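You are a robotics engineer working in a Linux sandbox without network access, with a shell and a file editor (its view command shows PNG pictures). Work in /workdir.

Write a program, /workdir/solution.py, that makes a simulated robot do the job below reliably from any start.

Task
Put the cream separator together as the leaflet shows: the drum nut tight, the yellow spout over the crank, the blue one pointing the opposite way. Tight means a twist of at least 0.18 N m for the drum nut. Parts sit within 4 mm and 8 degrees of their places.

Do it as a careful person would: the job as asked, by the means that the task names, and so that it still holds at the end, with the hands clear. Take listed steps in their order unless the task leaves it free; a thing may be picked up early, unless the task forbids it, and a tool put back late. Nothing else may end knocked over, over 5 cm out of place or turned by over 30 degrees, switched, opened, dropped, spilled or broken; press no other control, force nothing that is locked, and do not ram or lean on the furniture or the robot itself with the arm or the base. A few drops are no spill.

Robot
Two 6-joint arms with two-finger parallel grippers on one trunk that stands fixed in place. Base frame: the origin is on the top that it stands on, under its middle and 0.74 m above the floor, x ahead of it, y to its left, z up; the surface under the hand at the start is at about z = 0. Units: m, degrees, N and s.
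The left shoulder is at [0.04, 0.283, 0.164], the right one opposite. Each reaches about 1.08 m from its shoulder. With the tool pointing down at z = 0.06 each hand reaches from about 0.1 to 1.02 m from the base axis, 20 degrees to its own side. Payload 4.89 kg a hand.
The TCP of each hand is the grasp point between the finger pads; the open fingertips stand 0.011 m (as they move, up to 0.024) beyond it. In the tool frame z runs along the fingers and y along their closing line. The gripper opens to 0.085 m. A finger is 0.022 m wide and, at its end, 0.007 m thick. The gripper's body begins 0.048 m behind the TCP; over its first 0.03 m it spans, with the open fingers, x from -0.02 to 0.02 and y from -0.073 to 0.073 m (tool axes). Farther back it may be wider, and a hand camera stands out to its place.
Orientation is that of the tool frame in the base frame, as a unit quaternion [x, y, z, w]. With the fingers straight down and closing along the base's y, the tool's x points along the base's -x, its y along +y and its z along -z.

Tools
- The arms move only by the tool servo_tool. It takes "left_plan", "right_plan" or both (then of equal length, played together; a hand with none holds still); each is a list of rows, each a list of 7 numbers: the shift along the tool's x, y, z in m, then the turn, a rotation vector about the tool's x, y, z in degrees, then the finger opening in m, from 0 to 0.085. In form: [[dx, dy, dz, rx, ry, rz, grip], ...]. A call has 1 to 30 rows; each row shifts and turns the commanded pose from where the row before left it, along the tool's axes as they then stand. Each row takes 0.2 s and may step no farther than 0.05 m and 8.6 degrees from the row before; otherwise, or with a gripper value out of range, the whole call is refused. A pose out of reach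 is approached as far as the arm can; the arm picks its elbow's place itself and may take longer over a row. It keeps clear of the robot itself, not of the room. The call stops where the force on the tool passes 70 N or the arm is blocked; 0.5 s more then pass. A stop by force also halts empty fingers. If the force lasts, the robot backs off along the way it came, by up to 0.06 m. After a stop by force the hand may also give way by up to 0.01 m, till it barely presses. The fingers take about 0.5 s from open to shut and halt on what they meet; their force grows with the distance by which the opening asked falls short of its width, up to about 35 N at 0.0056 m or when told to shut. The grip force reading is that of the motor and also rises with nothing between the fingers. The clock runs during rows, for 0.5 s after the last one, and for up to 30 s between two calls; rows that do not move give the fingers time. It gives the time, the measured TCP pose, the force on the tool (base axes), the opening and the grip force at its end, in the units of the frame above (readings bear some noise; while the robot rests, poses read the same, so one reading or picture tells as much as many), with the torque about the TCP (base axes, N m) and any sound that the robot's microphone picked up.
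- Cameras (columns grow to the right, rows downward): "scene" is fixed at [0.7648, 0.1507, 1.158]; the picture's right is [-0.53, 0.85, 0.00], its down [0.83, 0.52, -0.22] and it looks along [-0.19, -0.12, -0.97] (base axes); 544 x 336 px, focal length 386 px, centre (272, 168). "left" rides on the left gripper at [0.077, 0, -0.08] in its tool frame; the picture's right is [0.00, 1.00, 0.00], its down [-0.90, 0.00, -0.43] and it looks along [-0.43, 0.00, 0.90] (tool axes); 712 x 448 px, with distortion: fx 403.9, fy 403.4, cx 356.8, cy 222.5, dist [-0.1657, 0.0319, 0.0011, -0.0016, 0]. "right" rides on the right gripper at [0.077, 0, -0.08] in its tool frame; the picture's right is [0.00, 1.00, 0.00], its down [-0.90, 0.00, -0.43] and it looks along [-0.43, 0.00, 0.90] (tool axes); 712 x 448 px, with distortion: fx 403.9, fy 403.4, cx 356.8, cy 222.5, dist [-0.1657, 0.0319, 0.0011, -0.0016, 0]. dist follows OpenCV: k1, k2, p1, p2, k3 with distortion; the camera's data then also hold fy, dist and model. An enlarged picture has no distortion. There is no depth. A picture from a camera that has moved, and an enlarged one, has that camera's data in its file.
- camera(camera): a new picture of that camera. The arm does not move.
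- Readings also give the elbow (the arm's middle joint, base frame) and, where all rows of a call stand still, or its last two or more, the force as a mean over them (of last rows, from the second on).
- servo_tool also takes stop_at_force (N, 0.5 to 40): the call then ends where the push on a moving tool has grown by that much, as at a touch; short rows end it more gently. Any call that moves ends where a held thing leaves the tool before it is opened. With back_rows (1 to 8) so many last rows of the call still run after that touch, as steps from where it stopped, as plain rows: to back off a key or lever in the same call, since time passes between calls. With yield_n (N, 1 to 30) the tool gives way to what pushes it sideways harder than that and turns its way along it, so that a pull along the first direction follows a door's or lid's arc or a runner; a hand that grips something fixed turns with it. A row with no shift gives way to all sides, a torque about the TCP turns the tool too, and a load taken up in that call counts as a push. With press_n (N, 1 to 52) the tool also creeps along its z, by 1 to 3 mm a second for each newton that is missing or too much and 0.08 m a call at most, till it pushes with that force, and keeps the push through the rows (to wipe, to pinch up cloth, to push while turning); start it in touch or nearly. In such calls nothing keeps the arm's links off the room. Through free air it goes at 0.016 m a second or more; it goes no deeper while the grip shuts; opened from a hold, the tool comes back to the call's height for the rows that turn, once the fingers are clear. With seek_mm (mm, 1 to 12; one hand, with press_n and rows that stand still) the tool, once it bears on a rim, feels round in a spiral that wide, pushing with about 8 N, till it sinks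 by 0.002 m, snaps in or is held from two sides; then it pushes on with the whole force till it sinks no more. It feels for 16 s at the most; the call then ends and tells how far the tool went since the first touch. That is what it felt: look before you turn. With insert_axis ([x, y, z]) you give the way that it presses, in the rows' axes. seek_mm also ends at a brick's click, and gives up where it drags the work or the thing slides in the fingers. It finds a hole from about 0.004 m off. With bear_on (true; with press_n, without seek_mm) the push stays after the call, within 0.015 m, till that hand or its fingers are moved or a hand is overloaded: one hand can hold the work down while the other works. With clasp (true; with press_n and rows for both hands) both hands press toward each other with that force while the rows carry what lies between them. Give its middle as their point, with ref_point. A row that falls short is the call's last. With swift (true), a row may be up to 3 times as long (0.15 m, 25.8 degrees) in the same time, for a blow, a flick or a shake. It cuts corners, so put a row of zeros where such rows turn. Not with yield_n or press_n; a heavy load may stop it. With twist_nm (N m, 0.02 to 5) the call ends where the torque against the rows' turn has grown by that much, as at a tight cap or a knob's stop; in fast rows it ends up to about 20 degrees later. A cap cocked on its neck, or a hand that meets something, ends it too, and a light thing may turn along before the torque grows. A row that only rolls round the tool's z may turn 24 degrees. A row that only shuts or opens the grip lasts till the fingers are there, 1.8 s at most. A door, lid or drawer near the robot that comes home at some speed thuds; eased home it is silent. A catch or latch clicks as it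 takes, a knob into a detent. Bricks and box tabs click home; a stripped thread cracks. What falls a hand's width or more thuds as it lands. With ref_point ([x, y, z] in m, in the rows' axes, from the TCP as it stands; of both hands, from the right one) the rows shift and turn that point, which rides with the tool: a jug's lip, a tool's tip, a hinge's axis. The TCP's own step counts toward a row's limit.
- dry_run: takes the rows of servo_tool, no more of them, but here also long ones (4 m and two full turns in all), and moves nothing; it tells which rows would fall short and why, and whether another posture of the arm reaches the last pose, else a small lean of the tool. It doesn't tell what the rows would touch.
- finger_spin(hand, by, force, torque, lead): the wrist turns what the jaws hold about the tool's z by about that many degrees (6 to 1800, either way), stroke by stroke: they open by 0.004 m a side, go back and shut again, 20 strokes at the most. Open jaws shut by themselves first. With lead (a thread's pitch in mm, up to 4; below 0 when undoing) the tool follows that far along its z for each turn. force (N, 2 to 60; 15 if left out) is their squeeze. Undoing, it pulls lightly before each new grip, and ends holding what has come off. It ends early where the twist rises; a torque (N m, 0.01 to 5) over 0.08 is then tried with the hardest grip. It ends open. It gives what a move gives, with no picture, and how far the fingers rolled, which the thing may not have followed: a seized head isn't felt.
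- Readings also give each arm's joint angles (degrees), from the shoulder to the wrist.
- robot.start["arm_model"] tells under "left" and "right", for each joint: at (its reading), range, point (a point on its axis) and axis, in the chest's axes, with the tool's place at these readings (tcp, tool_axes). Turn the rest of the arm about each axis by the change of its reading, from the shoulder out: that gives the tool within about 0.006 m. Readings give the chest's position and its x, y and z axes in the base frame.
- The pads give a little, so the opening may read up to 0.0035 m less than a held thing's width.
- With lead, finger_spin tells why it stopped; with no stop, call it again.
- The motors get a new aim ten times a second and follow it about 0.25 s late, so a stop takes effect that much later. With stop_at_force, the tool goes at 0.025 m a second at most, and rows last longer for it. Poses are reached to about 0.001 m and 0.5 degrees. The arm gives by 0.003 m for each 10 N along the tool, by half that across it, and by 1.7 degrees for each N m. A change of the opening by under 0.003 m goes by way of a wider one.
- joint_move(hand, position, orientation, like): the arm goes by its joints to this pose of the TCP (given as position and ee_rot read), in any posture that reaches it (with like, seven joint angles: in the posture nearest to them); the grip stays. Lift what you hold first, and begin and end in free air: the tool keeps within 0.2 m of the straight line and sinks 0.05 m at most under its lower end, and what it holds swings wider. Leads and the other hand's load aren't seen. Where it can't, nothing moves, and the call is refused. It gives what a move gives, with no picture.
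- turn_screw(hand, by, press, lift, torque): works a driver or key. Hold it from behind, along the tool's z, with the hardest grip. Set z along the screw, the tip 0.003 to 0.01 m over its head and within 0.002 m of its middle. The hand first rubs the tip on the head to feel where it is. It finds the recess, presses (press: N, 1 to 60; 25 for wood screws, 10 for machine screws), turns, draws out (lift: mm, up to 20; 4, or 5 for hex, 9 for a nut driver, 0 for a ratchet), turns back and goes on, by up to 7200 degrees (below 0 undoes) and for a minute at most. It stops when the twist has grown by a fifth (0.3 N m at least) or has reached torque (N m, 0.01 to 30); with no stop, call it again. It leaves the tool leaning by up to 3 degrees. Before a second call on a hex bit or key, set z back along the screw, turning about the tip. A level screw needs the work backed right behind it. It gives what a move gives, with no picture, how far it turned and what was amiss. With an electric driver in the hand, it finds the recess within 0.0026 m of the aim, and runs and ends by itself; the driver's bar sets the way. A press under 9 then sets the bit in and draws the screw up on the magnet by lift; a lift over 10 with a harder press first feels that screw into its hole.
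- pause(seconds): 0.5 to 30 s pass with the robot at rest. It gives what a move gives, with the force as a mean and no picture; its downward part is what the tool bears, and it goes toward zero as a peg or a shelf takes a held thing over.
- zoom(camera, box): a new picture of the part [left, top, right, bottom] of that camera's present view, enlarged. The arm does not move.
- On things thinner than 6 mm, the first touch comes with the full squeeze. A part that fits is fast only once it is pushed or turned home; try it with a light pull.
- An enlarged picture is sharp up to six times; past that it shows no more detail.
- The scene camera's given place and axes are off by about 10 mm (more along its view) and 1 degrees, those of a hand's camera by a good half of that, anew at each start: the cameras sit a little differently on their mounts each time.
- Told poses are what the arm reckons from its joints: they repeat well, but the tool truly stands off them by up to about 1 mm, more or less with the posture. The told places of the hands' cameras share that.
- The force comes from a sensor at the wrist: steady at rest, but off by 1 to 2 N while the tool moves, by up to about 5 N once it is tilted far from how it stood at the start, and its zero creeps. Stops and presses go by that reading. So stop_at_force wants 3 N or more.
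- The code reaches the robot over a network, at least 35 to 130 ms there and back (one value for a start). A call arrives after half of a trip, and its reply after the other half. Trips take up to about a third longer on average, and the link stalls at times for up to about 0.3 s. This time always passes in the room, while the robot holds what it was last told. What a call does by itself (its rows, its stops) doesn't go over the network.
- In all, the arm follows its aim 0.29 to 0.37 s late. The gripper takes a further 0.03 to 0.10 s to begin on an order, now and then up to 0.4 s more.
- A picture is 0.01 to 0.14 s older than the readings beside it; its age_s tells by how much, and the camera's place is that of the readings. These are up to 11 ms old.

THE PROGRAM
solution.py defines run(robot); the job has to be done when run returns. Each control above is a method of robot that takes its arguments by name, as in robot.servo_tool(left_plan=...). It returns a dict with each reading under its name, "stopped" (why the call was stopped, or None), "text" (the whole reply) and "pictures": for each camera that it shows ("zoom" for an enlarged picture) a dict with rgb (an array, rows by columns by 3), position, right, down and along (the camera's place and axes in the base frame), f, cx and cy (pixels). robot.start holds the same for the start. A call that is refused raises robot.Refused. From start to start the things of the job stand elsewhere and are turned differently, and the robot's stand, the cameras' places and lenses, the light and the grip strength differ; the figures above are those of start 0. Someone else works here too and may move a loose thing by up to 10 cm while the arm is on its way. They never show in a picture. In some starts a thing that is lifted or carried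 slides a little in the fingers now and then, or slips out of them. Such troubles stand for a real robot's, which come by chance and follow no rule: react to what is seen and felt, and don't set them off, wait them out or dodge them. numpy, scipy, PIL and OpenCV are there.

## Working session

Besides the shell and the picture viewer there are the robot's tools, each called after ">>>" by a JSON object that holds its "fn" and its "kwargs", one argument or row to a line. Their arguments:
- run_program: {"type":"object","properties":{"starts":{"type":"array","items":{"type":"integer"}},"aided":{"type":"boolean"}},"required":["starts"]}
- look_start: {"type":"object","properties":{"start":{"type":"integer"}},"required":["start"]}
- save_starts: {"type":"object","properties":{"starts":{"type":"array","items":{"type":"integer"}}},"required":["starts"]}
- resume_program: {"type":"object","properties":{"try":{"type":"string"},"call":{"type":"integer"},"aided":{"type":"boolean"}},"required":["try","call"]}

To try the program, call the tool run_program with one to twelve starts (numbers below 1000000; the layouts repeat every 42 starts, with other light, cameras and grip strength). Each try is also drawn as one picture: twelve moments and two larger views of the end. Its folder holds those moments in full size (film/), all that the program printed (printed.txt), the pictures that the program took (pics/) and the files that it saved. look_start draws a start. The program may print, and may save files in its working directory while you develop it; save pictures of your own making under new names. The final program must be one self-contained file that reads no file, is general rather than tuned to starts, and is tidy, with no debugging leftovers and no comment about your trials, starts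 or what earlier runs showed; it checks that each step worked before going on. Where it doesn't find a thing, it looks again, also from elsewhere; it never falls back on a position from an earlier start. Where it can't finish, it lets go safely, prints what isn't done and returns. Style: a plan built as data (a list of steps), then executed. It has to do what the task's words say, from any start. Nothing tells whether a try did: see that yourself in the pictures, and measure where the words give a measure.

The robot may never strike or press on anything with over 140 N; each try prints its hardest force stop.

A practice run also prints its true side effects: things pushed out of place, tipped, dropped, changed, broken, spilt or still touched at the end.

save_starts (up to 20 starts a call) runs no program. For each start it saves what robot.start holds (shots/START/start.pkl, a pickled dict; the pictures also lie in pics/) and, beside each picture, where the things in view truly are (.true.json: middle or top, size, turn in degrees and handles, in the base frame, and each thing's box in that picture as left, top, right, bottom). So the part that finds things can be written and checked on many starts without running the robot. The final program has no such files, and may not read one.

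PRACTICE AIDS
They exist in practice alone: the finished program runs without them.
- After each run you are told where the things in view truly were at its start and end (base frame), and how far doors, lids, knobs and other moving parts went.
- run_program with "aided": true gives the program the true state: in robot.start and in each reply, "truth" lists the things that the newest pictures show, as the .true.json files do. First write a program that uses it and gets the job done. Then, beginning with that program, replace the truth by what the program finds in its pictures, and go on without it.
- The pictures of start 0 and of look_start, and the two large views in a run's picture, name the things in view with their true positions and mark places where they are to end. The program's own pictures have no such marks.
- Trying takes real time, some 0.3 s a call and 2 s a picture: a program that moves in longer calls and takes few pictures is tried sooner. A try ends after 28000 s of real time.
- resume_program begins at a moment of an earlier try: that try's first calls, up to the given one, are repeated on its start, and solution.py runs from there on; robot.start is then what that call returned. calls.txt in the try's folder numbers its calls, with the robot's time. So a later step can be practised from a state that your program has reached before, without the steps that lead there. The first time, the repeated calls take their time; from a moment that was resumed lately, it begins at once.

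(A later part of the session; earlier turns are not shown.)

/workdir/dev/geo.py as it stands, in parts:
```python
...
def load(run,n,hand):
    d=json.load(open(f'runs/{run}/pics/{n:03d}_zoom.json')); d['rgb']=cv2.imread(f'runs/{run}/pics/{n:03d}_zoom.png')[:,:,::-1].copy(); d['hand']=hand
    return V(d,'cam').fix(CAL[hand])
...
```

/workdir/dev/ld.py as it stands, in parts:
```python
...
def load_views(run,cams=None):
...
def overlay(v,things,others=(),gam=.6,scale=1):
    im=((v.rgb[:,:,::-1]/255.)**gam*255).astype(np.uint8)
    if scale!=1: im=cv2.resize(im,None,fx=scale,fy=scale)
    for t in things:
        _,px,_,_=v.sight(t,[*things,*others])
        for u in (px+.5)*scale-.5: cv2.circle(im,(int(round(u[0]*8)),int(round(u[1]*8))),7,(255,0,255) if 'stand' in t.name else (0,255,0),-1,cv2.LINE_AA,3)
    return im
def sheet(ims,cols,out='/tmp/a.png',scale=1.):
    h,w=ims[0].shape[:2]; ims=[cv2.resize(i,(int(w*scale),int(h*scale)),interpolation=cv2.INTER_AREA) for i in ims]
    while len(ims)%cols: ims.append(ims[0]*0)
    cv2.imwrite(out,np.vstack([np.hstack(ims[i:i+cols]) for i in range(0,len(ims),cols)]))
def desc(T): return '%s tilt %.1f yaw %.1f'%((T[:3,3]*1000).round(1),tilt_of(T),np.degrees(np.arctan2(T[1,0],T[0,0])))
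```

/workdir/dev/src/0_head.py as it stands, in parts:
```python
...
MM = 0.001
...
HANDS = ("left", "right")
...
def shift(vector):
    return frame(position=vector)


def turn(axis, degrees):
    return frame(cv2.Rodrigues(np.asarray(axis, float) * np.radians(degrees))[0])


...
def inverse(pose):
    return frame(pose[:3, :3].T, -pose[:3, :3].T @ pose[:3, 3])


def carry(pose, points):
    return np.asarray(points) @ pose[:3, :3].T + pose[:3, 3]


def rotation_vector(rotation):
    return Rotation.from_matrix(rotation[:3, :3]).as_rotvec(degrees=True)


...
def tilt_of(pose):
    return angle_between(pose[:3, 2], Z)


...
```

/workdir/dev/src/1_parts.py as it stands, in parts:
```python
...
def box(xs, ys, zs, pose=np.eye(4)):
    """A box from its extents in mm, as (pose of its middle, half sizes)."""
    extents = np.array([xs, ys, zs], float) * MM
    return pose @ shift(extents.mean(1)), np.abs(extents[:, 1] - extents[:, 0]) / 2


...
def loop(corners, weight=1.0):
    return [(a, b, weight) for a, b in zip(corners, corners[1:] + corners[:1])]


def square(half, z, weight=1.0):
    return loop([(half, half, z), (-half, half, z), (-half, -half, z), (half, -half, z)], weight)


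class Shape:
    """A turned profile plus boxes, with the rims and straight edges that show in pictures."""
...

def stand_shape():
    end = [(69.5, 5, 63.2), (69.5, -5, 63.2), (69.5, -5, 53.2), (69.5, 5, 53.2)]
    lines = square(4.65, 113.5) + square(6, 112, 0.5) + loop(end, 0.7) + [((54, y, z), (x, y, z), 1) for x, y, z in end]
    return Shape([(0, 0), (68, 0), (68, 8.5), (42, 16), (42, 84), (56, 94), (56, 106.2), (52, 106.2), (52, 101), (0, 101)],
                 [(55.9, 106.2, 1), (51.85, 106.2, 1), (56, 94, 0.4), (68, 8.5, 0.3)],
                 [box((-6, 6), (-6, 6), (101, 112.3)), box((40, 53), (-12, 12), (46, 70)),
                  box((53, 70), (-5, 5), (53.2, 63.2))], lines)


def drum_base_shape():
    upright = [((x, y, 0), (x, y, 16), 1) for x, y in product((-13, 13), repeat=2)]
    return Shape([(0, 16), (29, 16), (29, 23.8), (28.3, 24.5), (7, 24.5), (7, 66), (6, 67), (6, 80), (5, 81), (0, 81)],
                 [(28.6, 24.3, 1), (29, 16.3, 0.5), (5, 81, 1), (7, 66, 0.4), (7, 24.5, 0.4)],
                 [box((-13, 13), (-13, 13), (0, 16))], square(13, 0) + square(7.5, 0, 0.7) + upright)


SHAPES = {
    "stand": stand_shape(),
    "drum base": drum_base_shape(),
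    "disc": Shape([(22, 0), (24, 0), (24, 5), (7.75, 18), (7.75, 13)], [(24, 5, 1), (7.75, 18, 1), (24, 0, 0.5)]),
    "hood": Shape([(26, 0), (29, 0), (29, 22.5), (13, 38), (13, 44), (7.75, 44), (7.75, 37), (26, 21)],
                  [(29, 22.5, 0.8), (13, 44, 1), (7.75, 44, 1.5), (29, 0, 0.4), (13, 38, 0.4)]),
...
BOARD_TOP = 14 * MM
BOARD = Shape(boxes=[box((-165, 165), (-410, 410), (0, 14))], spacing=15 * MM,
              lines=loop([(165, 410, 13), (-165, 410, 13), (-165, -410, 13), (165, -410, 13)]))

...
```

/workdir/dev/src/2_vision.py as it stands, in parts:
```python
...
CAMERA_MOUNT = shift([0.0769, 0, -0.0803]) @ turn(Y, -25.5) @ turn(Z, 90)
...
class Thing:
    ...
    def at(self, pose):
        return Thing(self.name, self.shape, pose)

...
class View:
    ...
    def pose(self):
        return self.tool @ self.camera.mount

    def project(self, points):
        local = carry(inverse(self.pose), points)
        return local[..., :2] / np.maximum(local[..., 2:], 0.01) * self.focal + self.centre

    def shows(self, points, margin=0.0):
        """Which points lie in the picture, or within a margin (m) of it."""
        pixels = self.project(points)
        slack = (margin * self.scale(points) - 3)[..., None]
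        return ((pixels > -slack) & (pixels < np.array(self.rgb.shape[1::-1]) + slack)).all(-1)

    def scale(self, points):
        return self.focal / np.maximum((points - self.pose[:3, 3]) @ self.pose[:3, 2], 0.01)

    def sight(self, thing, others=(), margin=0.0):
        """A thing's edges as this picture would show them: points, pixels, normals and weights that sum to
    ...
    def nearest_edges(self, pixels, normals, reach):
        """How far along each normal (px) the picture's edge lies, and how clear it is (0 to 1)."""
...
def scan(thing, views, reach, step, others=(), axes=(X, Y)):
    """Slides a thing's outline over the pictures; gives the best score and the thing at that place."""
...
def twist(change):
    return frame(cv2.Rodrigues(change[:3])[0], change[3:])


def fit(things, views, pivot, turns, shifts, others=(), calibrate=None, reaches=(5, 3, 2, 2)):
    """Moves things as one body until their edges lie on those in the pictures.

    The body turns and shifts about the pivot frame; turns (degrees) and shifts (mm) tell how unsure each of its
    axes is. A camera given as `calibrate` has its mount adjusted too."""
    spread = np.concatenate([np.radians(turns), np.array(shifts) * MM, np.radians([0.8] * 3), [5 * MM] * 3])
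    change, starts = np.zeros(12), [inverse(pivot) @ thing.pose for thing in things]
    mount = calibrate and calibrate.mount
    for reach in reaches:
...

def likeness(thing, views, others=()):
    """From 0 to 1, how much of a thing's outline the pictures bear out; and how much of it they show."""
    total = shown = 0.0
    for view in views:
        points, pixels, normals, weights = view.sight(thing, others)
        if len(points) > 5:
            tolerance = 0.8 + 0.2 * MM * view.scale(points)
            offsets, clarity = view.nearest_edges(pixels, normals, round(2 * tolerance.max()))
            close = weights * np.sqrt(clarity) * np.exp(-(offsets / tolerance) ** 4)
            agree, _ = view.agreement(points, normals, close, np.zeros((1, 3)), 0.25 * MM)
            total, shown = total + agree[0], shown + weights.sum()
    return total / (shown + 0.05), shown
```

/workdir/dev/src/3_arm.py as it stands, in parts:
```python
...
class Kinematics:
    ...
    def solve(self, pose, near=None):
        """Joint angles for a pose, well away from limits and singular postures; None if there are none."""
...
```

```bash
cd /workdir && python3 - <<'E'
p='/workdir/dev/src/1_parts.py'; s=open(p).read()
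i=s.index('def stand_shape'); j=s.index('def drum_base_shape')
s=s[:i]+'''def drive_shape():
    """The stand's square spindle and crank shaft."""
    end = [(69.5, 5, 63.2), (69.5, -5, 63.2), (69.5, -5, 53.2), (69.5, 5, 53.2)]
    lines = square(4.65, 113.5) + square(6, 112, 0.5) + loop(end, 0.7) + [((54, y, z), (x, y, z), 1) for x, y, z in end]
    return Shape(boxes=[box((-6, 6), (-6, 6), (101, 112.3)), box((40, 53), (-12, 12), (46, 70)),
                        box((53, 70), (-5, 5), (53.2, 63.2))], lines=lines)


'''+s[j:]
s=s.replace('''    "stand": stand_shape(),
''','''    "stand": Shape([(0, 0), (68, 0), (68, 8.5), (42, 16), (42, 84), (56, 94), (56, 106.2), (52, 106.2), (52, 101), (0, 101)],
                   [(55.9, 106.2, 1), (51.85, 106.2, 1), (56, 94, 0.4), (68, 8.5, 0.3)]),
    "drive": drive_shape(),
''')
open(p,'w').write(s)
p='/workdir/dev/src/2_vision.py'; s=open(p).read()
i=s.index('def fit('); j=s.index('def likeness')
s=s[:i]+'''def fit(things, views, pivot, turns, shifts, others=(), calibrate=None, roam=0.0, reaches=(5, 3, 2, 2)):
    """Moves things as one body until their edges lie on those in the pictures.

    The body turns and shifts about the pivot frame; turns (degrees) and shifts (mm) tell how unsure each of its
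    axes is. A camera given as `calibrate` has its mount adjusted too. With `roam`, each picture is first
    searched that far around by itself."""
    spread = np.concatenate([np.radians(turns), np.array(shifts) * MM, np.radians([0.8] * 3), [5 * MM] * 3])
    change, starts = np.zeros(12), [inverse(pivot) @ thing.pose for thing in things]
    mount = calibrate and calibrate.mount
    for reach in reaches:
        matches = []
        for view, (thing, start) in product(views, zip(things, starts)):
            guess = scan(thing, [view], roam, roam / 24, others)[1] if roam else thing
            points, pixels, normals, weights = view.sight(guess, [t for t in (*things, *others) if t is not thing])
            if len(points):
                offsets, clarity = view.nearest_edges(pixels, normals, reach)
                matches.append((view, carry(start @ inverse(guess.pose), points), normals,
                                (pixels * normals).sum(1) + offsets, clarity * weights * 40))
        for leniency in np.array([2000, 500, 150, 50, 0]) * roam + 0.4 * reach:
            matrix, vector = np.diag(spread ** -2), -change / spread ** 2
            for view, local, normals, targets, weights in matches:
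                points = carry(pivot @ twist(change[:6]), local)
                seen = carry(inverse(view.pose), points)
                error = (view.project(points) * normals).sum(1) - targets
                pull = np.column_stack([normals, -(normals * seen[:, :2]).sum(1) / seen[:, 2]]) * view.focal / seen[:, 2:]
                on_body = pull @ view.pose[:3, :3].T @ pivot[:3, :3]
                on_camera = -pull * (view.camera is calibrate)
                slopes = np.hstack([np.cross(local, on_body), on_body, np.cross(seen, on_camera), on_camera])
                weights = weights / (0.5 + 0.06 * MM * view.scale(points)) ** 2 / (1 + (error / leniency) ** 2)
                matrix += slopes.T * weights @ slopes
                vector -= slopes.T @ (weights * error)
            change += np.linalg.solve(matrix, vector)
            if calibrate:
                calibrate.mount = mount @ twist(change[6:])
        for thing, start in zip(things, starts):
            thing.pose = pivot @ twist(change[:6]) @ start
        roam = 0.0


'''+s[j:]
open(p,'w').write(s)
E
cat > dev/t1.py <<'E'
exec(open('/workdir/dev/ld.py').read())
ims=[]
for st in (3,4,9,13):
    V,cams,T,L=load_views(f'007_start{st}'); V=V[:14]
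    print(st,T['separator stand']['centre'],T['separator stand']['yaw'])
    for h in HANDS:
        t0=time.time(); vs=[v for v in V if v.hand==h]
        stand=Thing('stand',SHAPES['stand'],shift([0,0,BOARD_TOP]))
        sc,stand=max((scan(stand.at(shift([x,y,BOARD_TOP])),vs[:4],.06,.004) for x in (.42,.54) for y in (-.12,0,.12)),key=lambda r:r[0])
        vs=[v for v in vs if v.shows(stand.middle)]
        fit([stand],vs,shift(stand.pose[:3,3]),(.05,.05,.05),(20,20,.3),calibrate=cams[h],roam=.024,reaches=(5,5,3,2,2))
        d=inverse(CAMERA_MOUNT)@cams[h].mount
        print(h,desc(stand.pose),rotation_vector(d),d[:3,3]*1000,[round(likeness(stand,[v])[0],2) for v in vs],round(time.time()-t0,1))
    vs=[v for v in V if v.shows(stand.middle)]
    ev=[]
    for yaw in range(0,360,4):
        r,sh=likeness(Thing('drive',SHAPES['drive'],stand.pose@turn(Z,yaw)),vs,[stand]); ev.append((round((r-.2)*sh,2),yaw))
    ev.sort(reverse=True); print(ev[:8])
    drive=Thing('drive',SHAPES['drive'],stand.pose@turn(Z,ev[0][1]))
    fit([stand,drive],vs,shift(stand.pose[:3,3]),(.05,.05,4),(1,1,.3)); print(desc(stand.pose),desc(drive.pose),round(time.time()-t0,1))
    if st in (4,): ims+=[overlay(v,[stand,drive]) for v in vs[2:]]
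sheet(ims[-6:],3,scale=.8)
E
python3 dev/t1.py
```

```text
3 [0.537, 0.052, 0.071] 89.0
left [537.2  50.1  13.8] tilt 0.0 yaw 0.0 [-0.35  0.13 -0.12] [ 0.36  4.72 -3.03] [np.float64(0.59), np.float64(0.74), np.float64(0.82), np.float64(0.77), np.float64(0.77)] 0.2
right [536.5  50.8  14. ] tilt 0.0 yaw -0.0 [-0.03 -0.39  0.31] [-1.58  1.12 -2.7 ] [np.float64(0.6), np.float64(0.69), np.float64(0.81), np.float64(0.72), np.float64(0.71)] 0.2
[(np.float64(1.36), 88), (np.float64(1.01), 92), (np.float64(0.94), 0), (np.float64(0.89), 356), (np.float64(0.86), 84), (np.float64(0.83), 272), (np.float64(0.83), 268), (np.float64(0.77), 4)]
[536.7  50.6  14.3] tilt 0.0 yaw 1.3 [536.7  50.6  14.3] tilt 0.0 yaw 89.3 1.3
4 [0.482, 0.016, 0.071] -23.0
left [480.5  16.6  14.2] tilt 0.0 yaw 0.0 [ 0.39 -0.04 -0.21] [-3.28 -3.04 -9.68] [np.float64(0.72), np.float64(0.73), np.float64(0.81), np.float64(0.83), np.float64(0.81)] 0.2
right [480.5  16.8  14.1] tilt 0.0 yaw 0.0 [-1.    0.07 -0.87] [ 6.27  6.3  12.57] [np.float64(0.24), np.float64(0.69), np.float64(0.38), np.float64(0.34), np.float64(0.3)] 0.2
[(np.float64(1.06), 340), (np.float64(0.88), 336), (np.float64(0.83), 332), (np.float64(0.79), 248), (np.float64(0.71), 68), (np.float64(0.69), 252), (np.float64(0.69), 244), (np.float64(0.67), 64)]
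[480.6  16.5  14.2] tilt 0.1 yaw -0.3 [480.6  16.5  14.2] tilt 0.1 yaw -20.3 1.3
9 [0.53, -0.008, 0.071] 89.0
left [530.4  -9.8  14.3] tilt 0.0 yaw -0.0 [ 0.47  0.42 -0.09] [ 1.33  0.93 -0.24] [np.float64(0.66), np.float64(0.79), np.float64(0.8), np.float64(0.84), np.float64(0.79)] 0.2
right [530.9 -11.3  14.1] tilt 0.1 yaw -0.0 [0.02 0.09 0.1 ] [-3.45 -2.57  1.63] [np.float64(0.67), np.float64(0.77), np.float64(0.77), np.float64(0.79), np.float64(0.72)] 0.2
[(np.float64(1.11), 88), (np.float64(0.62), 0), (np.float64(0.57), 356), (np.float64(0.56), 80), (np.float64(0.47), 268), (np.float64(0.45), 352), (np.float64(0.44), 4), (np.float64(0.43), 84)]
[530.8 -10.9  13.5] tilt 0.0 yaw 0.7 [530.8 -10.9  13.5] tilt 0.0 yaw 88.7 1.3
13 [0.475, -0.094, 0.071] 6.0
left [473.8 -94.3  14. ] tilt 0.0 yaw 0.0 [ 0.29  0.31 -0.34] [ 1.35 -4.71 -8.75] [np.float64(0.7), np.float64(0.56), np.float64(0.78), np.float64(0.81), np.float64(0.81)] 0.2
right [474.1 -93.9  13.8] tilt 0.0 yaw 0.0 [ 0.34  0.1  -0.19] [-7.14 -2.01  1.17] [np.float64(0.77), np.float64(0.7), np.float64(0.8), np.float64(0.79), np.float64(0.74)] 0.2
[(np.float64(1.57), 4), (np.float64(1.52), 8), (np.float64(1.45), 96), (np.float64(1.39), 276), (np.float64(1.24), 92), (np.float64(1.22), 272), (np.float64(1.19), 0), (np.float64(1.18), 280)]
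[474.  -94.1  14. ] tilt 0.0 yaw 2.0 [474.  -94.1  14. ] tilt 0.0 yaw 6.0 1.3
```

View /tmp/a.png

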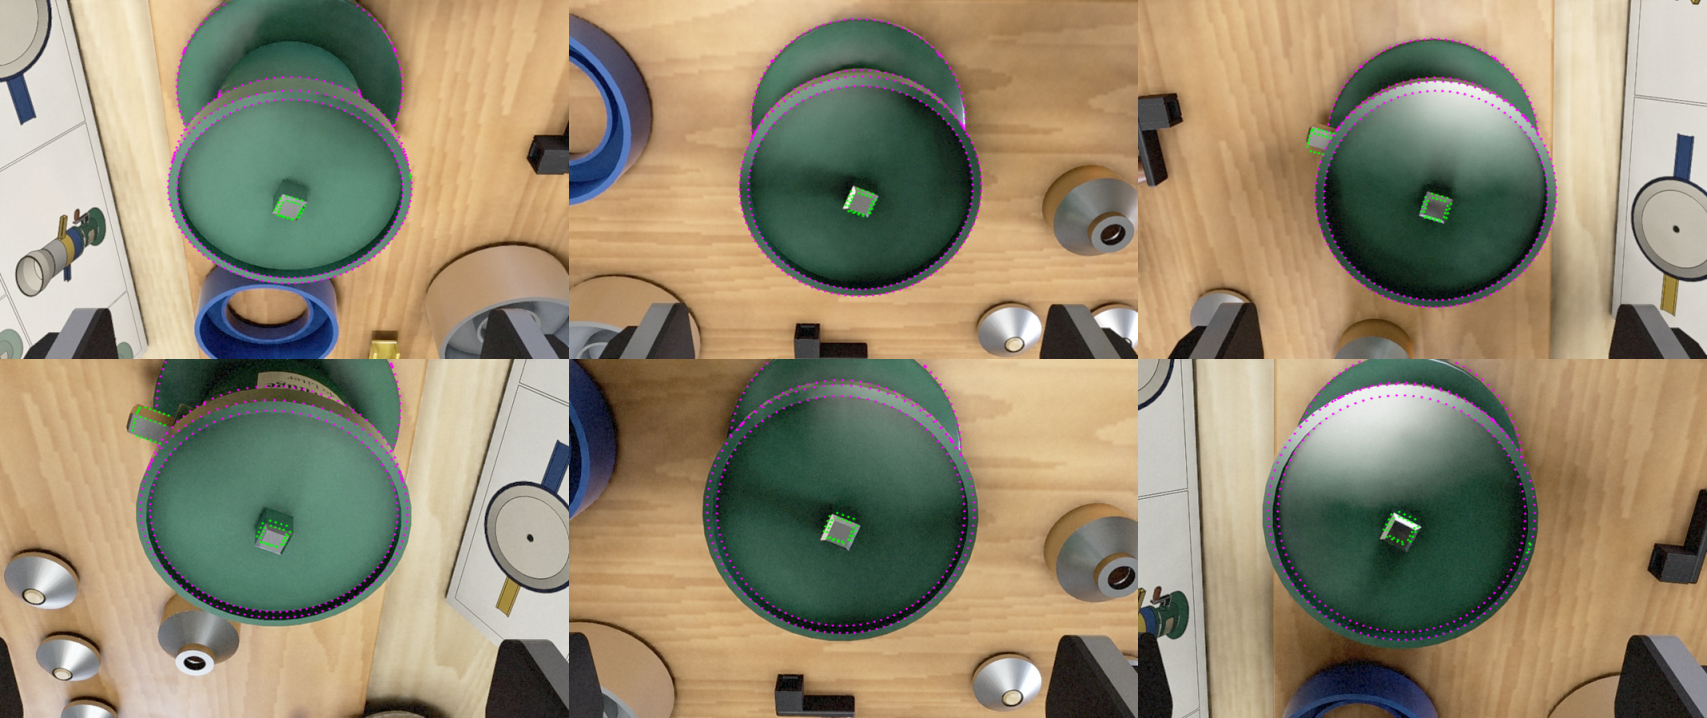

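```bash
cd /workdir && python3 - <<'E'
p='/workdir/dev/src/1_parts.py'; s=open(p).read()
i=s.index('def drive_shape'); j=s.index('def drum_base_shape')
s=s[:i]+'''def shaft_shape():
    end = [(69.5, 5, 63.2), (69.5, -5, 63.2), (69.5, -5, 53.2), (69.5, 5, 53.2)]
    return Shape(boxes=[box((40, 53), (-12, 12), (46, 70)), box((53, 70), (-5, 5), (53.2, 63.2))],
                 lines=loop(end, 0.7) + [((54, y, z), (x, y, z), 1) for x, y, z in end], spacing=1.5 * MM)


'''+s[j:]
s=s.replace('''    "drive": drive_shape(),
''','''    "spindle": Shape(boxes=[box((-6, 6), (-6, 6), (101, 112.3))], lines=square(4.65, 113.5) + square(6, 112, 0.5)),
    "shaft": shaft_shape(),
''')
open(p,'w').write(s)
p='/workdir/dev/src/2_vision.py'; s=open(p).read()
s=s.replace("[5 * MM] * 3])","[8 * MM] * 3])")
s=s.rstrip()+'''


def calibrate(camera, stand, views):
    """Finds the camera's mount from its pictures of the stand; gives how well they then agree."""
    trials = []
    for depth in (0, -8, 8, -16, 16):
        camera.mount, guess = CAMERA_MOUNT @ shift(depth * MM * Z), stand.at(stand.pose)
        fit([guess], views, shift(guess.pose[:3, 3]), (0.05, 0.05, 0.05), (20, 20, 0.3), calibrate=camera,
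            roam=24 * MM, reaches=(4, 5, 3, 2, 2))
        trials.append((likeness(guess, views)[0], camera.mount, guess.pose))
    score, camera.mount, stand.pose = max(trials, key=lambda trial: trial[0])
    return score


'''
open(p,'w').write(s)
E
cat > dev/t2.py <<'E'
exec(open('/workdir/dev/ld.py').read())
out={}
for st in (3,4,9,13):
    V,cams,T,L=load_views(f'007_start{st}'); V=V[:14]
    for h in HANDS:
        t0=time.time(); vs=[v for v in V if v.hand==h]
        stand=Thing('stand',SHAPES['stand'],shift([0,0,BOARD_TOP]))
        sc,stand=max((scan(stand.at(shift([x,y,BOARD_TOP])),vs[:4],.06,.004) for x in (.42,.54) for y in (-.12,0,.12)),key=lambda r:r[0])
        vs=[v for v in vs if v.shows(stand.middle)]
        s=calibrate(cams[h],stand,vs); d=inverse(CAMERA_MOUNT)@cams[h].mount
        print(st,h,desc(stand.pose),rotation_vector(d),d[:3,3]*1000,np.array([likeness(stand,[v])[0] for v in vs]),round(time.time()-t0,1))
    out[st]=({h:cams[h].mount for h in HANDS},stand.pose)
    vs=[v for v in V if v.shows(stand.middle)]
    def ev(kind,yaw):
        r,sh=likeness(Thing(kind,SHAPES[kind],stand.pose@turn(Z,yaw)),vs,[stand]); return round(float((r-.15)*sh),2),yaw
    y=max(ev('spindle',yaw) for yaw in range(0,90,3)); print(y,T['separator stand']['yaw'],[max(ev('shaft',y[1]+k*90+d) for d in (-2,-1,0,1,2)) for k in range(4)])
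    # board
    t0=time.time(); B=Thing('board',BOARD); sv=V[:8]
    R=sorted((scan(B.at(shift([.55,0,0])@turn(Z,yaw)),sv,.12,.004) for yaw in np.arange(-4,4.1,1)),key=lambda r:-r[0])
    print('board',[(round(float(s),2),desc(t.pose)) for s,t in R[:2]],T['separator board']['centre'],T['separator board']['yaw'],time.time()-t0)
    B=R[0][1]; fit([B],sv,B.pose,(.02,.02,1),(4,4,.2),reaches=(7,5,3,2)); print(desc(B.pose),likeness(B,sv))
    out[st]+=(B.pose,)
    if st==4: sheet([overlay(v,[B]) for v in sv],4,scale=.66)
pickle.dump(out,open('/tmp/cal.pkl','wb'))
E
python3 dev/t2.py
```

```text
3 left [537.2  50.1  13.8] tilt 0.0 yaw 0.0 [-0.35  0.13 -0.12] [ 0.36  4.73 -3.03] [0.59 0.74 0.82 0.77 0.77] 0.8
3 right [536.5  50.8  14. ] tilt 0.0 yaw -0.0 [-0.03 -0.39  0.31] [-1.58  1.12 -2.7 ] [0.6  0.69 0.81 0.72 0.71] 0.7
(3.23, 0) 89.0 [(-0.76, -1), (1.05, 89), (-1.12, 181), (-0.69, 269)]
board [(0.72, '[574.  48.   0.] tilt 0.0 yaw -1.0'), (0.72, '[574.  48.   0.] tilt 0.0 yaw 0.0')] [0.577, 0.05, 0.019] 89.0 0.1376192569732666
[575.6  50.2   0. ] tilt 0.0 yaw -0.6 (np.float64(0.6836946934526439), np.float64(2.048387096774194))
4 left [480.5  16.6  14.2] tilt 0.0 yaw 0.0 [ 0.39 -0.03 -0.21] [-3.28 -3.03 -9.7 ] [0.72 0.73 0.81 0.83 0.81] 0.7
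4 right [480.3  16.7  14.2] tilt 0.0 yaw -0.0 [-0.15  0.47 -0.37] [ 4.63  7.21 19.32] [0.72 0.67 0.8  0.78 0.76] 0.7
(5.01, 66) -23.0 [(-0.69, 68), (-0.91, 156), (-0.6, 247), (2.07, 337)]
board [(0.64, '[562.  -4.   0.] tilt 0.0 yaw -1.0'), (0.63, '[562.  -4.   0.] tilt 0.0 yaw 0.0')] [0.565, -0.001, 0.019] 90.0 0.10825562477111816
[563.8  -3.   -0. ] tilt 0.0 yaw -0.5 (np.float64(0.7473360738341148), np.float64(2.0086734693877553))
9 left [530.4  -9.8  14.3] tilt 0.0 yaw -0.0 [ 0.47  0.42 -0.09] [ 1.33  0.93 -0.24] [0.66 0.79 0.8  0.84 0.79] 0.7
9 right [530.9 -11.3  14.1] tilt 0.1 yaw -0.0 [0.02 0.1  0.1 ] [-3.46 -2.58  1.64] [0.67 0.77 0.77 0.79 0.72] 0.7
(2.4, 0) 89.0 [(-0.61, 1), (1.22, 89), (-1.37, 182), (-0.69, 271)]
board [(0.61, '[570.  -8.   0.] tilt 0.0 yaw -1.0'), (0.6, '[570. -12.   0.] tilt 0.0 yaw -2.0')] [0.57, -0.011, 0.019] 89.0 0.13413572311401367
[570.3 -11.9   0.1] tilt 0.0 yaw -1.2 (np.float64(0.5025402168176651), np.float64(2.0056451612903228))
13 left [473.8 -94.3  14. ] tilt 0.0 yaw 0.0 [ 0.29  0.31 -0.34] [ 1.35 -4.7  -8.77] [0.7  0.56 0.78 0.81 0.81] 0.7
13 right [474.1 -93.9  13.8] tilt 0.0 yaw 0.0 [ 0.34  0.1  -0.19] [-7.15 -2.02  1.18] [0.77 0.7  0.8  0.79 0.74] 0.7
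(4.2, 6) 6.0 [(1.96, 6), (-0.72, 94), (-1.12, 187), (-0.79, 278)]
board [(0.68, '[570. -84.   0.] tilt 0.0 yaw 1.0'), (0.6, '[570. -84.   0.] tilt 0.0 yaw 0.0')] [0.572, -0.081, 0.019] 91.0 0.1373000144958496
[571.5 -82.7   0. ] tilt 0.0 yaw 1.1 (np.float64(0.5250636918180038), np.float64(2.0895161290322584))
```

View /tmp/a.png

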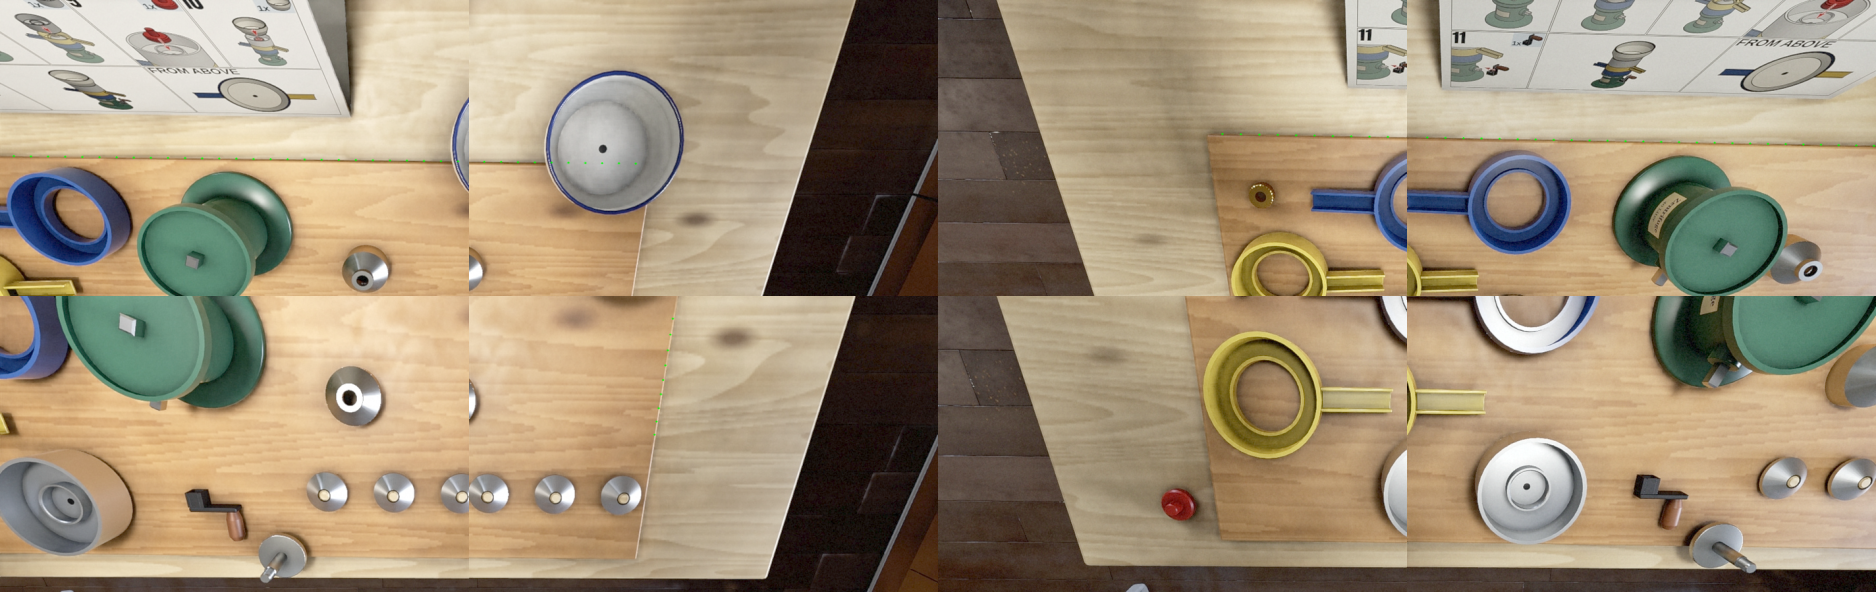

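```bash
cd /workdir && python3 - <<'E'
p='/workdir/dev/src/1_parts.py'; s=open(p).read()
s=s.replace("[(165, 410, 13), (-165, 410, 13), (-165, -410, 13), (165, -410, 13)]","[(165, 410, 14), (-165, 410, 14), (-165, -410, 14), (165, -410, 14)]")
open(p,'w').write(s)
p='/workdir/dev/src/2_vision.py'; s=open(p).read()
s=s.replace("(0, -8, 8, -16, 16)","range(-24, 25, 8)")
open(p,'w').write(s)
E
sed -i 's/^    if st==4: sheet.*/    for v in sv:\n        P,px,n,w=v.sight(B); \n        if len(P)==0: continue\n        o,c=v.nearest_edges(px,n,8); loc=carry(inverse(B.pose),P); Q=v.project(P+.001*unit(np.where(np.abs(np.abs(loc[:,:1])-.165)<1e-4,loc*[1,0,0],loc*[0,1,0]))@B.pose[:3,:3].T); mm=o\/((Q-px)*n).sum(1)\n        print("   ",[(k,round(float(np.median(mm[m&(c>.3)])),1)) for k,m in (("near",loc[:,0]<-.1649),("far",loc[:,0]>.1649),("L",loc[:,1]>.4099),("R",loc[:,1]<-.4099)) if (m\&(c>.3)).sum()>4],end="")\n    print()/; s/mm\[m    if st==4: sheet(\[overlay(v,\[B\]) for v in sv\],4,scale=.66)/mm[m\&/' dev/t2.py; sed -i 's/mm\[m    if st==4: sheet(\[overlay(v,\[B\]) for v in sv\],4,scale=.66)/mm[m\&/' dev/t2.py; python3 dev/t2.py | grep -v "left\|right" | cut -c1-330
```

```text
(3.23, 0) 89.0 [(-0.76, -1), (1.05, 89), (-1.12, 181), (-0.69, 269)]
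board [(0.51, '[578.  48.   0.] tilt 0.0 yaw -1.0'), (0.5, '[578.  48.   0.] tilt 0.0 yaw 0.0')] [0.577, 0.05, 0.019] 89.0 0.1988670825958252
[576.7  50.1  -0.2] tilt 0.0 yaw -0.8 (np.float64(0.37457790046530376), np.float64(1.7580645161290323))
    [('near', 0.2)]    [('near', -0.5), ('L', -0.3)]    [('near', 0.1), ('R', -0.5)]    [('near', 0.1)]    [('far', -0.1)]    [('far', -1.4), ('L', -0.6)]    [('far', 0.8), ('R', -0.6)]    [('far', -0.5)]
(5.01, 66) -23.0 [(-0.69, 68), (-0.91, 156), (-0.6, 247), (2.07, 337)]
board [(0.53, '[566.   0.   0.] tilt 0.0 yaw -1.0'), (0.51, '[566.   0.   0.] tilt 0.0 yaw 0.0')] [0.565, -0.001, 0.019] 90.0 0.1941206455230713
[565.7  -0.8  -0.5] tilt 0.0 yaw -0.5 (np.float64(0.510378555835436), np.float64(1.75))
    [('near', -0.3)]    [('near', -0.8), ('L', -0.5)]    [('near', -0.2), ('R', -0.3)]    [('near', -0.1)]    [('far', -0.2)]    [('far', -0.4), ('L', -0.4)]    [('far', -0.7), ('R', -0.5)]    [('far', -0.5)]
(2.4, 0) 89.0 [(-0.61, 1), (1.22, 89), (-1.37, 182), (-0.69, 271)]
board [(0.49, '[570. -12.   0.] tilt 0.0 yaw -2.0'), (0.48, '[570. -12.   0.] tilt 0.0 yaw -1.0')] [0.57, -0.011, 0.019] 89.0 0.19290637969970703
[569.5 -11.9   0.1] tilt 0.0 yaw -1.7 (np.float64(0.5074063120745909), np.float64(1.75))
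    [('near', -0.5)]    [('near', -0.3), ('L', 0.3)]    [('near', -0.1), ('R', 0.4)]    [('near', 0.1)]    [('far', -0.0)]    [('far', -0.8), ('L', 0.3)]    [('far', -0.3), ('R', -0.0)]    [('far', 0.6)]
(4.2, 6) 6.0 [(1.96, 6), (-0.72, 94), (-1.12, 187), (-0.79, 278)]
board [(0.51, '[570. -80.   0.] tilt 0.0 yaw 1.0'), (0.5, '[574. -80.   0.] tilt 0.0 yaw 2.0')] [0.572, -0.081, 0.019] 91.0 0.17073464393615723
[571.5 -79.4  -0. ] tilt 0.0 yaw 1.2 (np.float64(0.3952862603676952), np.float64(1.7419354838709677))
    [('near', -0.2)]    [('near', 0.2), ('L', -2.2)]    [('near', 0.1), ('R', 0.1)]    [('near', -0.5)]    [('far', 0.1)]    [('far', -1.1), ('L', -1.2)]    [('far', 0.4), ('R', -0.4)]    [('far', 0.2)]
```

```bash
cd /workdir && cat > dev/t3.py <<'E'
exec(open('/workdir/dev/ld.py').read())
C=pickle.load(open('/tmp/cal.pkl','rb'))
names={'drum base':'drum base','cone disc':'disc','drum hood':'hood','skim milk spout':'spout','cream spout':'spout','float chamber':'chamber','milk float':'float','separator milk bowl':'bowl','separator crank':'crank','drum nut':'nut'}
for st in map(int,sys.argv[1:]):
    V,cams,T,L=load_views(f'007_start{st}'); V=V[:8]
    for h in HANDS: cams[h].mount=C[st][0][h]
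    stand=Thing('stand',SHAPES['stand'],C[st][1]); board=Thing('board',BOARD,C[st][2])
    tr=[(names[t['name']],np.array(t['centre']),t) for t in T.values() if t['name'] in names]
    print('==',st,[(t['name'],t['tilt']) for _,_,t in tr if t['tilt']])
    def settle(t):
        P=t.skin; loc=carry(inverse(board.pose),P); on=(np.abs(loc[:,:2])<(.165,.41)).all(1)
        return t.at(shift(Z*np.max(on*BOARD_TOP-P[:,2]))@t.pose)
    def hyps(kind):
        sh=SHAPES[kind]; t=Thing(kind,sh)
        turns=[turn(Z,y)@turn(X,90) for y in range(0,360,20)] if kind=='crank' else [np.eye(4)]
        for x in np.arange(-.2,.21,.08):
            for y in np.arange(-.52,.53,.08):
                for R in turns:
                    for z in ([BOARD_TOP] if abs(x)<.125 and abs(y)<.37 else [0] if abs(x)>.21 or abs(y)>.45 else [0,BOARD_TOP]):
                        p=R.copy(); p[:3,3]=carry(board.pose,[x,y,0])-carry(R,sh.middle)*[1,1,0]; p[2,3]=z-carry(R,sh.skin)[:,2].min(); yield t.at(p)
        if kind in('bowl','float','nut'):
            D=2*sh.profile[sh.profile[:,1]<2.5*MM,0].max()
            for out,half,run in ((X,.165,.41),(-X,.165,.41),(Y,.41,.165),(-Y,.41,.165)):
                side=np.cross(Z,out)
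                for k in (.58,.8):
                    th=np.arcsin(BOARD_TOP/(k*D))
                    for s in np.arange(-run+.02,run+.02,.08):
                        p=board.pose@shift(out*half+side*s+BOARD_TOP*Z)@turn(side,np.degrees(th))@shift(out*(k-.5)*D); yield t.at(p)
    for kind in ('bowl','spout','chamber','drum base','hood','disc','float','nut','crank'):
        t0=time.time(); R=sorted((scan(t,V,.04,.002,[stand]) for t in hyps(kind)),key=lambda r:-r[0]); t1=time.time()-t0
        keep=[]
        for s,t in R:
            if len(keep)<(6 if kind=='disc' else 4) and all(np.linalg.norm(t.middle-k.middle)>.015 for _,k in keep): keep.append((s,t))
        o=''
        for s,t in keep:
            lean=tilt_of(t.pose)>2 and kind!='crank'
            vs=[v for v in V if v.shows(t.middle,.03)]
            fit([t],vs,shift(t.middle),(8,8,10) if lean else (.5,.5,10),(3,3,3 if lean else .5),[stand],reaches=(4,3,2,2))
            n=min(tr,key=lambda r:np.linalg.norm(r[1]-t.middle)); d=np.linalg.norm(n[1]-t.middle)
            o+=' | %.2f %.2f %s%s t%.0f'%(s,likeness(t,vs,[stand])[0],('*' if n[0]==kind and d<.075 else '')+(n[0] if d<.075 else '-'),' %.0f'%(d*1000) if d<.075 else '',tilt_of(t.pose))
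        print('%-9s %.1fs'%(kind,t1),o)
E
(python3 dev/t3.py 3 4 > /tmp/o1 &  python3 dev/t3.py 9 13 > /tmp/o2; wait); cat /tmp/o1 /tmp/o2
```

```text
== 3 [('separator milk bowl', 15), ('separator crank', 90)]
bowl      1.4s  | 0.72 0.59 *bowl 2 t15 | 0.33 0.11 - t0 | 0.28 0.09 - t0 | 0.28 0.11 spout 44 t1
spout     1.7s  | 0.61 0.66 *spout 49 t0 | 0.58 0.57 *spout 49 t0 | 0.23 0.14 chamber 50 t0 | 0.23 0.10 - t0
chamber   1.1s  | 0.55 0.50 *chamber 1 t0 | 0.42 0.23 spout 37 t0 | 0.30 0.11 spout 47 t0 | 0.29 0.16 bowl 15 t0
drum base 0.9s  | 0.63 0.58 *drum base 0 t0 | 0.38 0.19 spout 36 t1 | 0.29 0.12 - t0 | 0.28 0.13 disc 28 t1
hood      0.8s  | 0.47 0.51 *hood 0 t0 | 0.39 0.35 *hood 16 t0 | 0.37 0.25 drum base 18 t0 | 0.30 0.14 spout 27 t0
disc      0.7s  | 0.49 0.50 *disc 6 t0 | 0.49 0.56 *disc 5 t0 | 0.46 0.22 *disc 20 t0 | 0.44 0.39 *disc 4 t0 | 0.33 0.23 float 23 t0 | 0.32 0.17 drum base 34 t0
float     1.1s  | 0.58 0.53 *float 15 t0 | 0.58 0.52 *float 1 t0 | 0.34 0.29 hood 16 t40 | 0.32 0.14 disc 26 t0
nut       1.0s  | 0.66 0.36 hood 55 t62 | 0.56 0.41 hood 64 t64 | 0.55 0.42 - t64 | 0.50 0.46 *nut 1 t0
crank     14.2s  | 0.38 0.27 *crank 5 t90 | 0.31 0.19 disc 22 t90 | 0.30 0.16 spout 72 t90 | 0.29 0.10 disc 46 t90
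== 4 [('separator milk bowl', 12), ('separator crank', 90)]
bowl      1.4s  | 0.73 0.82 *bowl 1 t12 | 0.32 0.14 - t0 | 0.31 0.11 spout 50 t1 | 0.29 0.10 chamber 19 t1
spout     1.7s  | 0.58 0.68 *spout 50 t0 | 0.56 0.60 *spout 50 t0 | 0.28 0.12 bowl 31 t0 | 0.27 0.11 chamber 41 t1
chamber   1.1s  | 0.63 0.67 *chamber 1 t0 | 0.43 0.23 spout 35 t1 | 0.35 0.19 spout 36 t0 | 0.34 0.17 bowl 20 t0
drum base 0.8s  | 0.50 0.54 *drum base 1 t0 | 0.46 0.44 hood 17 t0 | 0.38 0.24 spout 37 t0 | 0.32 0.16 disc 27 t1
hood      0.8s  | 0.71 0.70 *hood 1 t0 | 0.31 0.16 spout 32 t1 | 0.29 0.15 spout 33 t1 | 0.27 0.18 float 20 t0
disc      0.6s  | 0.54 0.63 *disc 6 t0 | 0.49 0.26 *disc 5 t0 | 0.48 0.47 *disc 4 t1 | 0.46 0.51 *disc 4 t0 | 0.44 0.24 float 11 t0 | 0.39 0.24 float 6 t0
float     1.0s  | 0.57 0.36 *float 16 t0 | 0.54 0.59 *float 0 t0 | 0.35 0.17 nut 7 t0 | 0.28 0.12 spout 45 t0
nut       0.9s  | 0.58 0.44 - t64 | 0.56 0.44 - t63 | 0.55 0.28 - t66 | 0.50 0.32 - t64
crank     13.3s  | 0.42 0.36 *crank 3 t90 | 0.32 0.16 - t90 | 0.32 0.17 - t90 | 0.30 0.14 - t90
== 9 [('milk float', 32), ('separator milk bowl', 13), ('separator crank', 90), ('drum nut', 40)]
bowl      1.4s  | 0.73 0.86 *bowl 1 t12 | 0.36 0.11 - t0 | 0.35 0.12 - t0 | 0.33 0.13 spout 49 t0
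spout     1.8s  | 0.60 0.68 *spout 50 t0 | 0.57 0.61 *spout 49 t0 | 0.25 0.13 chamber 51 t0 | 0.21 0.11 *spout 46 t0
chamber   1.1s  | 0.59 0.69 *chamber 2 t0 | 0.43 0.21 spout 35 t0 | 0.35 0.18 spout 33 t1 | 0.31 0.22 bowl 18 t0
drum base 0.9s  | 0.57 0.50 *drum base 2 t0 | 0.44 0.42 *drum base 16 t1 | 0.39 0.24 spout 39 t0 | 0.36 0.29 hood 18 t1
hood      0.8s  | 0.67 0.64 *hood 2 t0 | 0.29 0.14 spout 30 t0 | 0.29 0.26 drum base 20 t0 | 0.29 0.17 spout 32 t0
disc      0.6s  | 0.58 0.74 *disc 5 t0 | 0.57 0.61 *disc 3 t0 | 0.55 0.70 *disc 6 t0 | 0.54 0.65 *disc 2 t0 | 0.34 0.18 spout 27 t1 | 0.31 0.17 spout 30 t0
float     1.1s  | 0.49 0.56 *float 3 t32 | 0.32 0.15 - t0 | 0.31 0.13 disc 14 t0 | 0.29 0.14 spout 24 t0
nut       0.9s  | 0.56 0.40 - t68 | 0.52 0.25 - t65 | 0.50 0.35 - t63 | 0.50 0.32 drum base 72 t63
crank     14.2s  | 0.35 0.33 *crank 2 t90 | 0.33 0.20 - t90 | 0.29 0.14 - t90 | 0.29 0.17 - t90
== 13 [('milk float', 39), ('separator milk bowl', 12), ('separator crank', 90)]
bowl      1.5s  | 0.74 0.39 *bowl 3 t7 | 0.36 0.16 spout 56 t0 | 0.35 0.13 *bowl 16 t0 | 0.32 0.18 - t0
spout     1.7s  | 0.54 0.54 *spout 70 t0 | 0.52 0.62 *spout 49 t1 | 0.30 0.14 bowl 47 t0 | 0.23 0.12 nut 56 t0
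chamber   1.1s  | 0.58 0.60 *chamber 1 t0 | 0.42 0.22 spout 37 t0 | 0.38 0.23 spout 36 t0 | 0.29 0.12 bowl 13 t0
drum base 0.9s  | 0.45 0.41 *drum base 1 t0 | 0.40 0.36 hood 17 t1 | 0.37 0.24 - t0 | 0.35 0.15 spout 43 t0
hood      0.8s  | 0.73 0.66 *hood 1 t0 | 0.32 0.23 spout 36 t0 | 0.31 0.13 nut 23 t0 | 0.30 0.19 - t0
disc      0.6s  | 0.44 0.40 *disc 5 t0 | 0.44 0.44 *disc 5 t0 | 0.44 0.57 *disc 5 t0 | 0.42 0.48 *disc 4 t0 | 0.35 0.20 spout 28 t0 | 0.34 0.25 chamber 21 t0
float     1.1s  | 0.39 0.40 *float 1 t41 | 0.33 0.22 chamber 14 t0 | 0.29 0.17 nut 8 t0 | 0.29 0.20 spout 20 t0
nut       0.9s  | 0.67 0.23 spout 43 t58 | 0.58 0.51 - t59 | 0.57 0.37 - t61 | 0.56 0.50 - t59
crank     14.2s  | 0.48 0.34 *crank 3 t90 | 0.40 0.20 spout 54 t90 | 0.31 0.24 *crank 54 t90 | 0.28 0.15 - t90
```

```bash
cd /workdir && cat > dev/t4.py <<'E'
exec(open('/workdir/dev/ld.py').read())
C=pickle.load(open('/tmp/cal.pkl','rb')); rows=[]
for st in (3,4,9,13):
    V,cams,T,L=load_views(f'007_start{st}'); V=V[:8]
    for h in HANDS: cams[h].mount=C[st][0][h]
    row=[]
    for k in ['drum nut','milk float','separator crank','drum base','drum hood']+[k for k in T if 'disc' in k][:3]:
        c=np.array(T[k]['centre']); v=max(V,key=lambda v:-np.abs((v.project(c)-(356,224))/(356,224)).max()); u=v.project(c)
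        r=45 if k in('drum nut','milk float') else 70
        row.append(cv2.resize(cv2.getRectSubPix(((v.rgb[:,:,::-1]/255.)**.7*255).astype(np.uint8),(2*r,2*r),tuple(map(float,u))),(220,220),interpolation=cv2.INTER_CUBIC))
    rows+=row
sheet(rows,8)
E
python3 dev/t4.py
```

```text
(no output)
```

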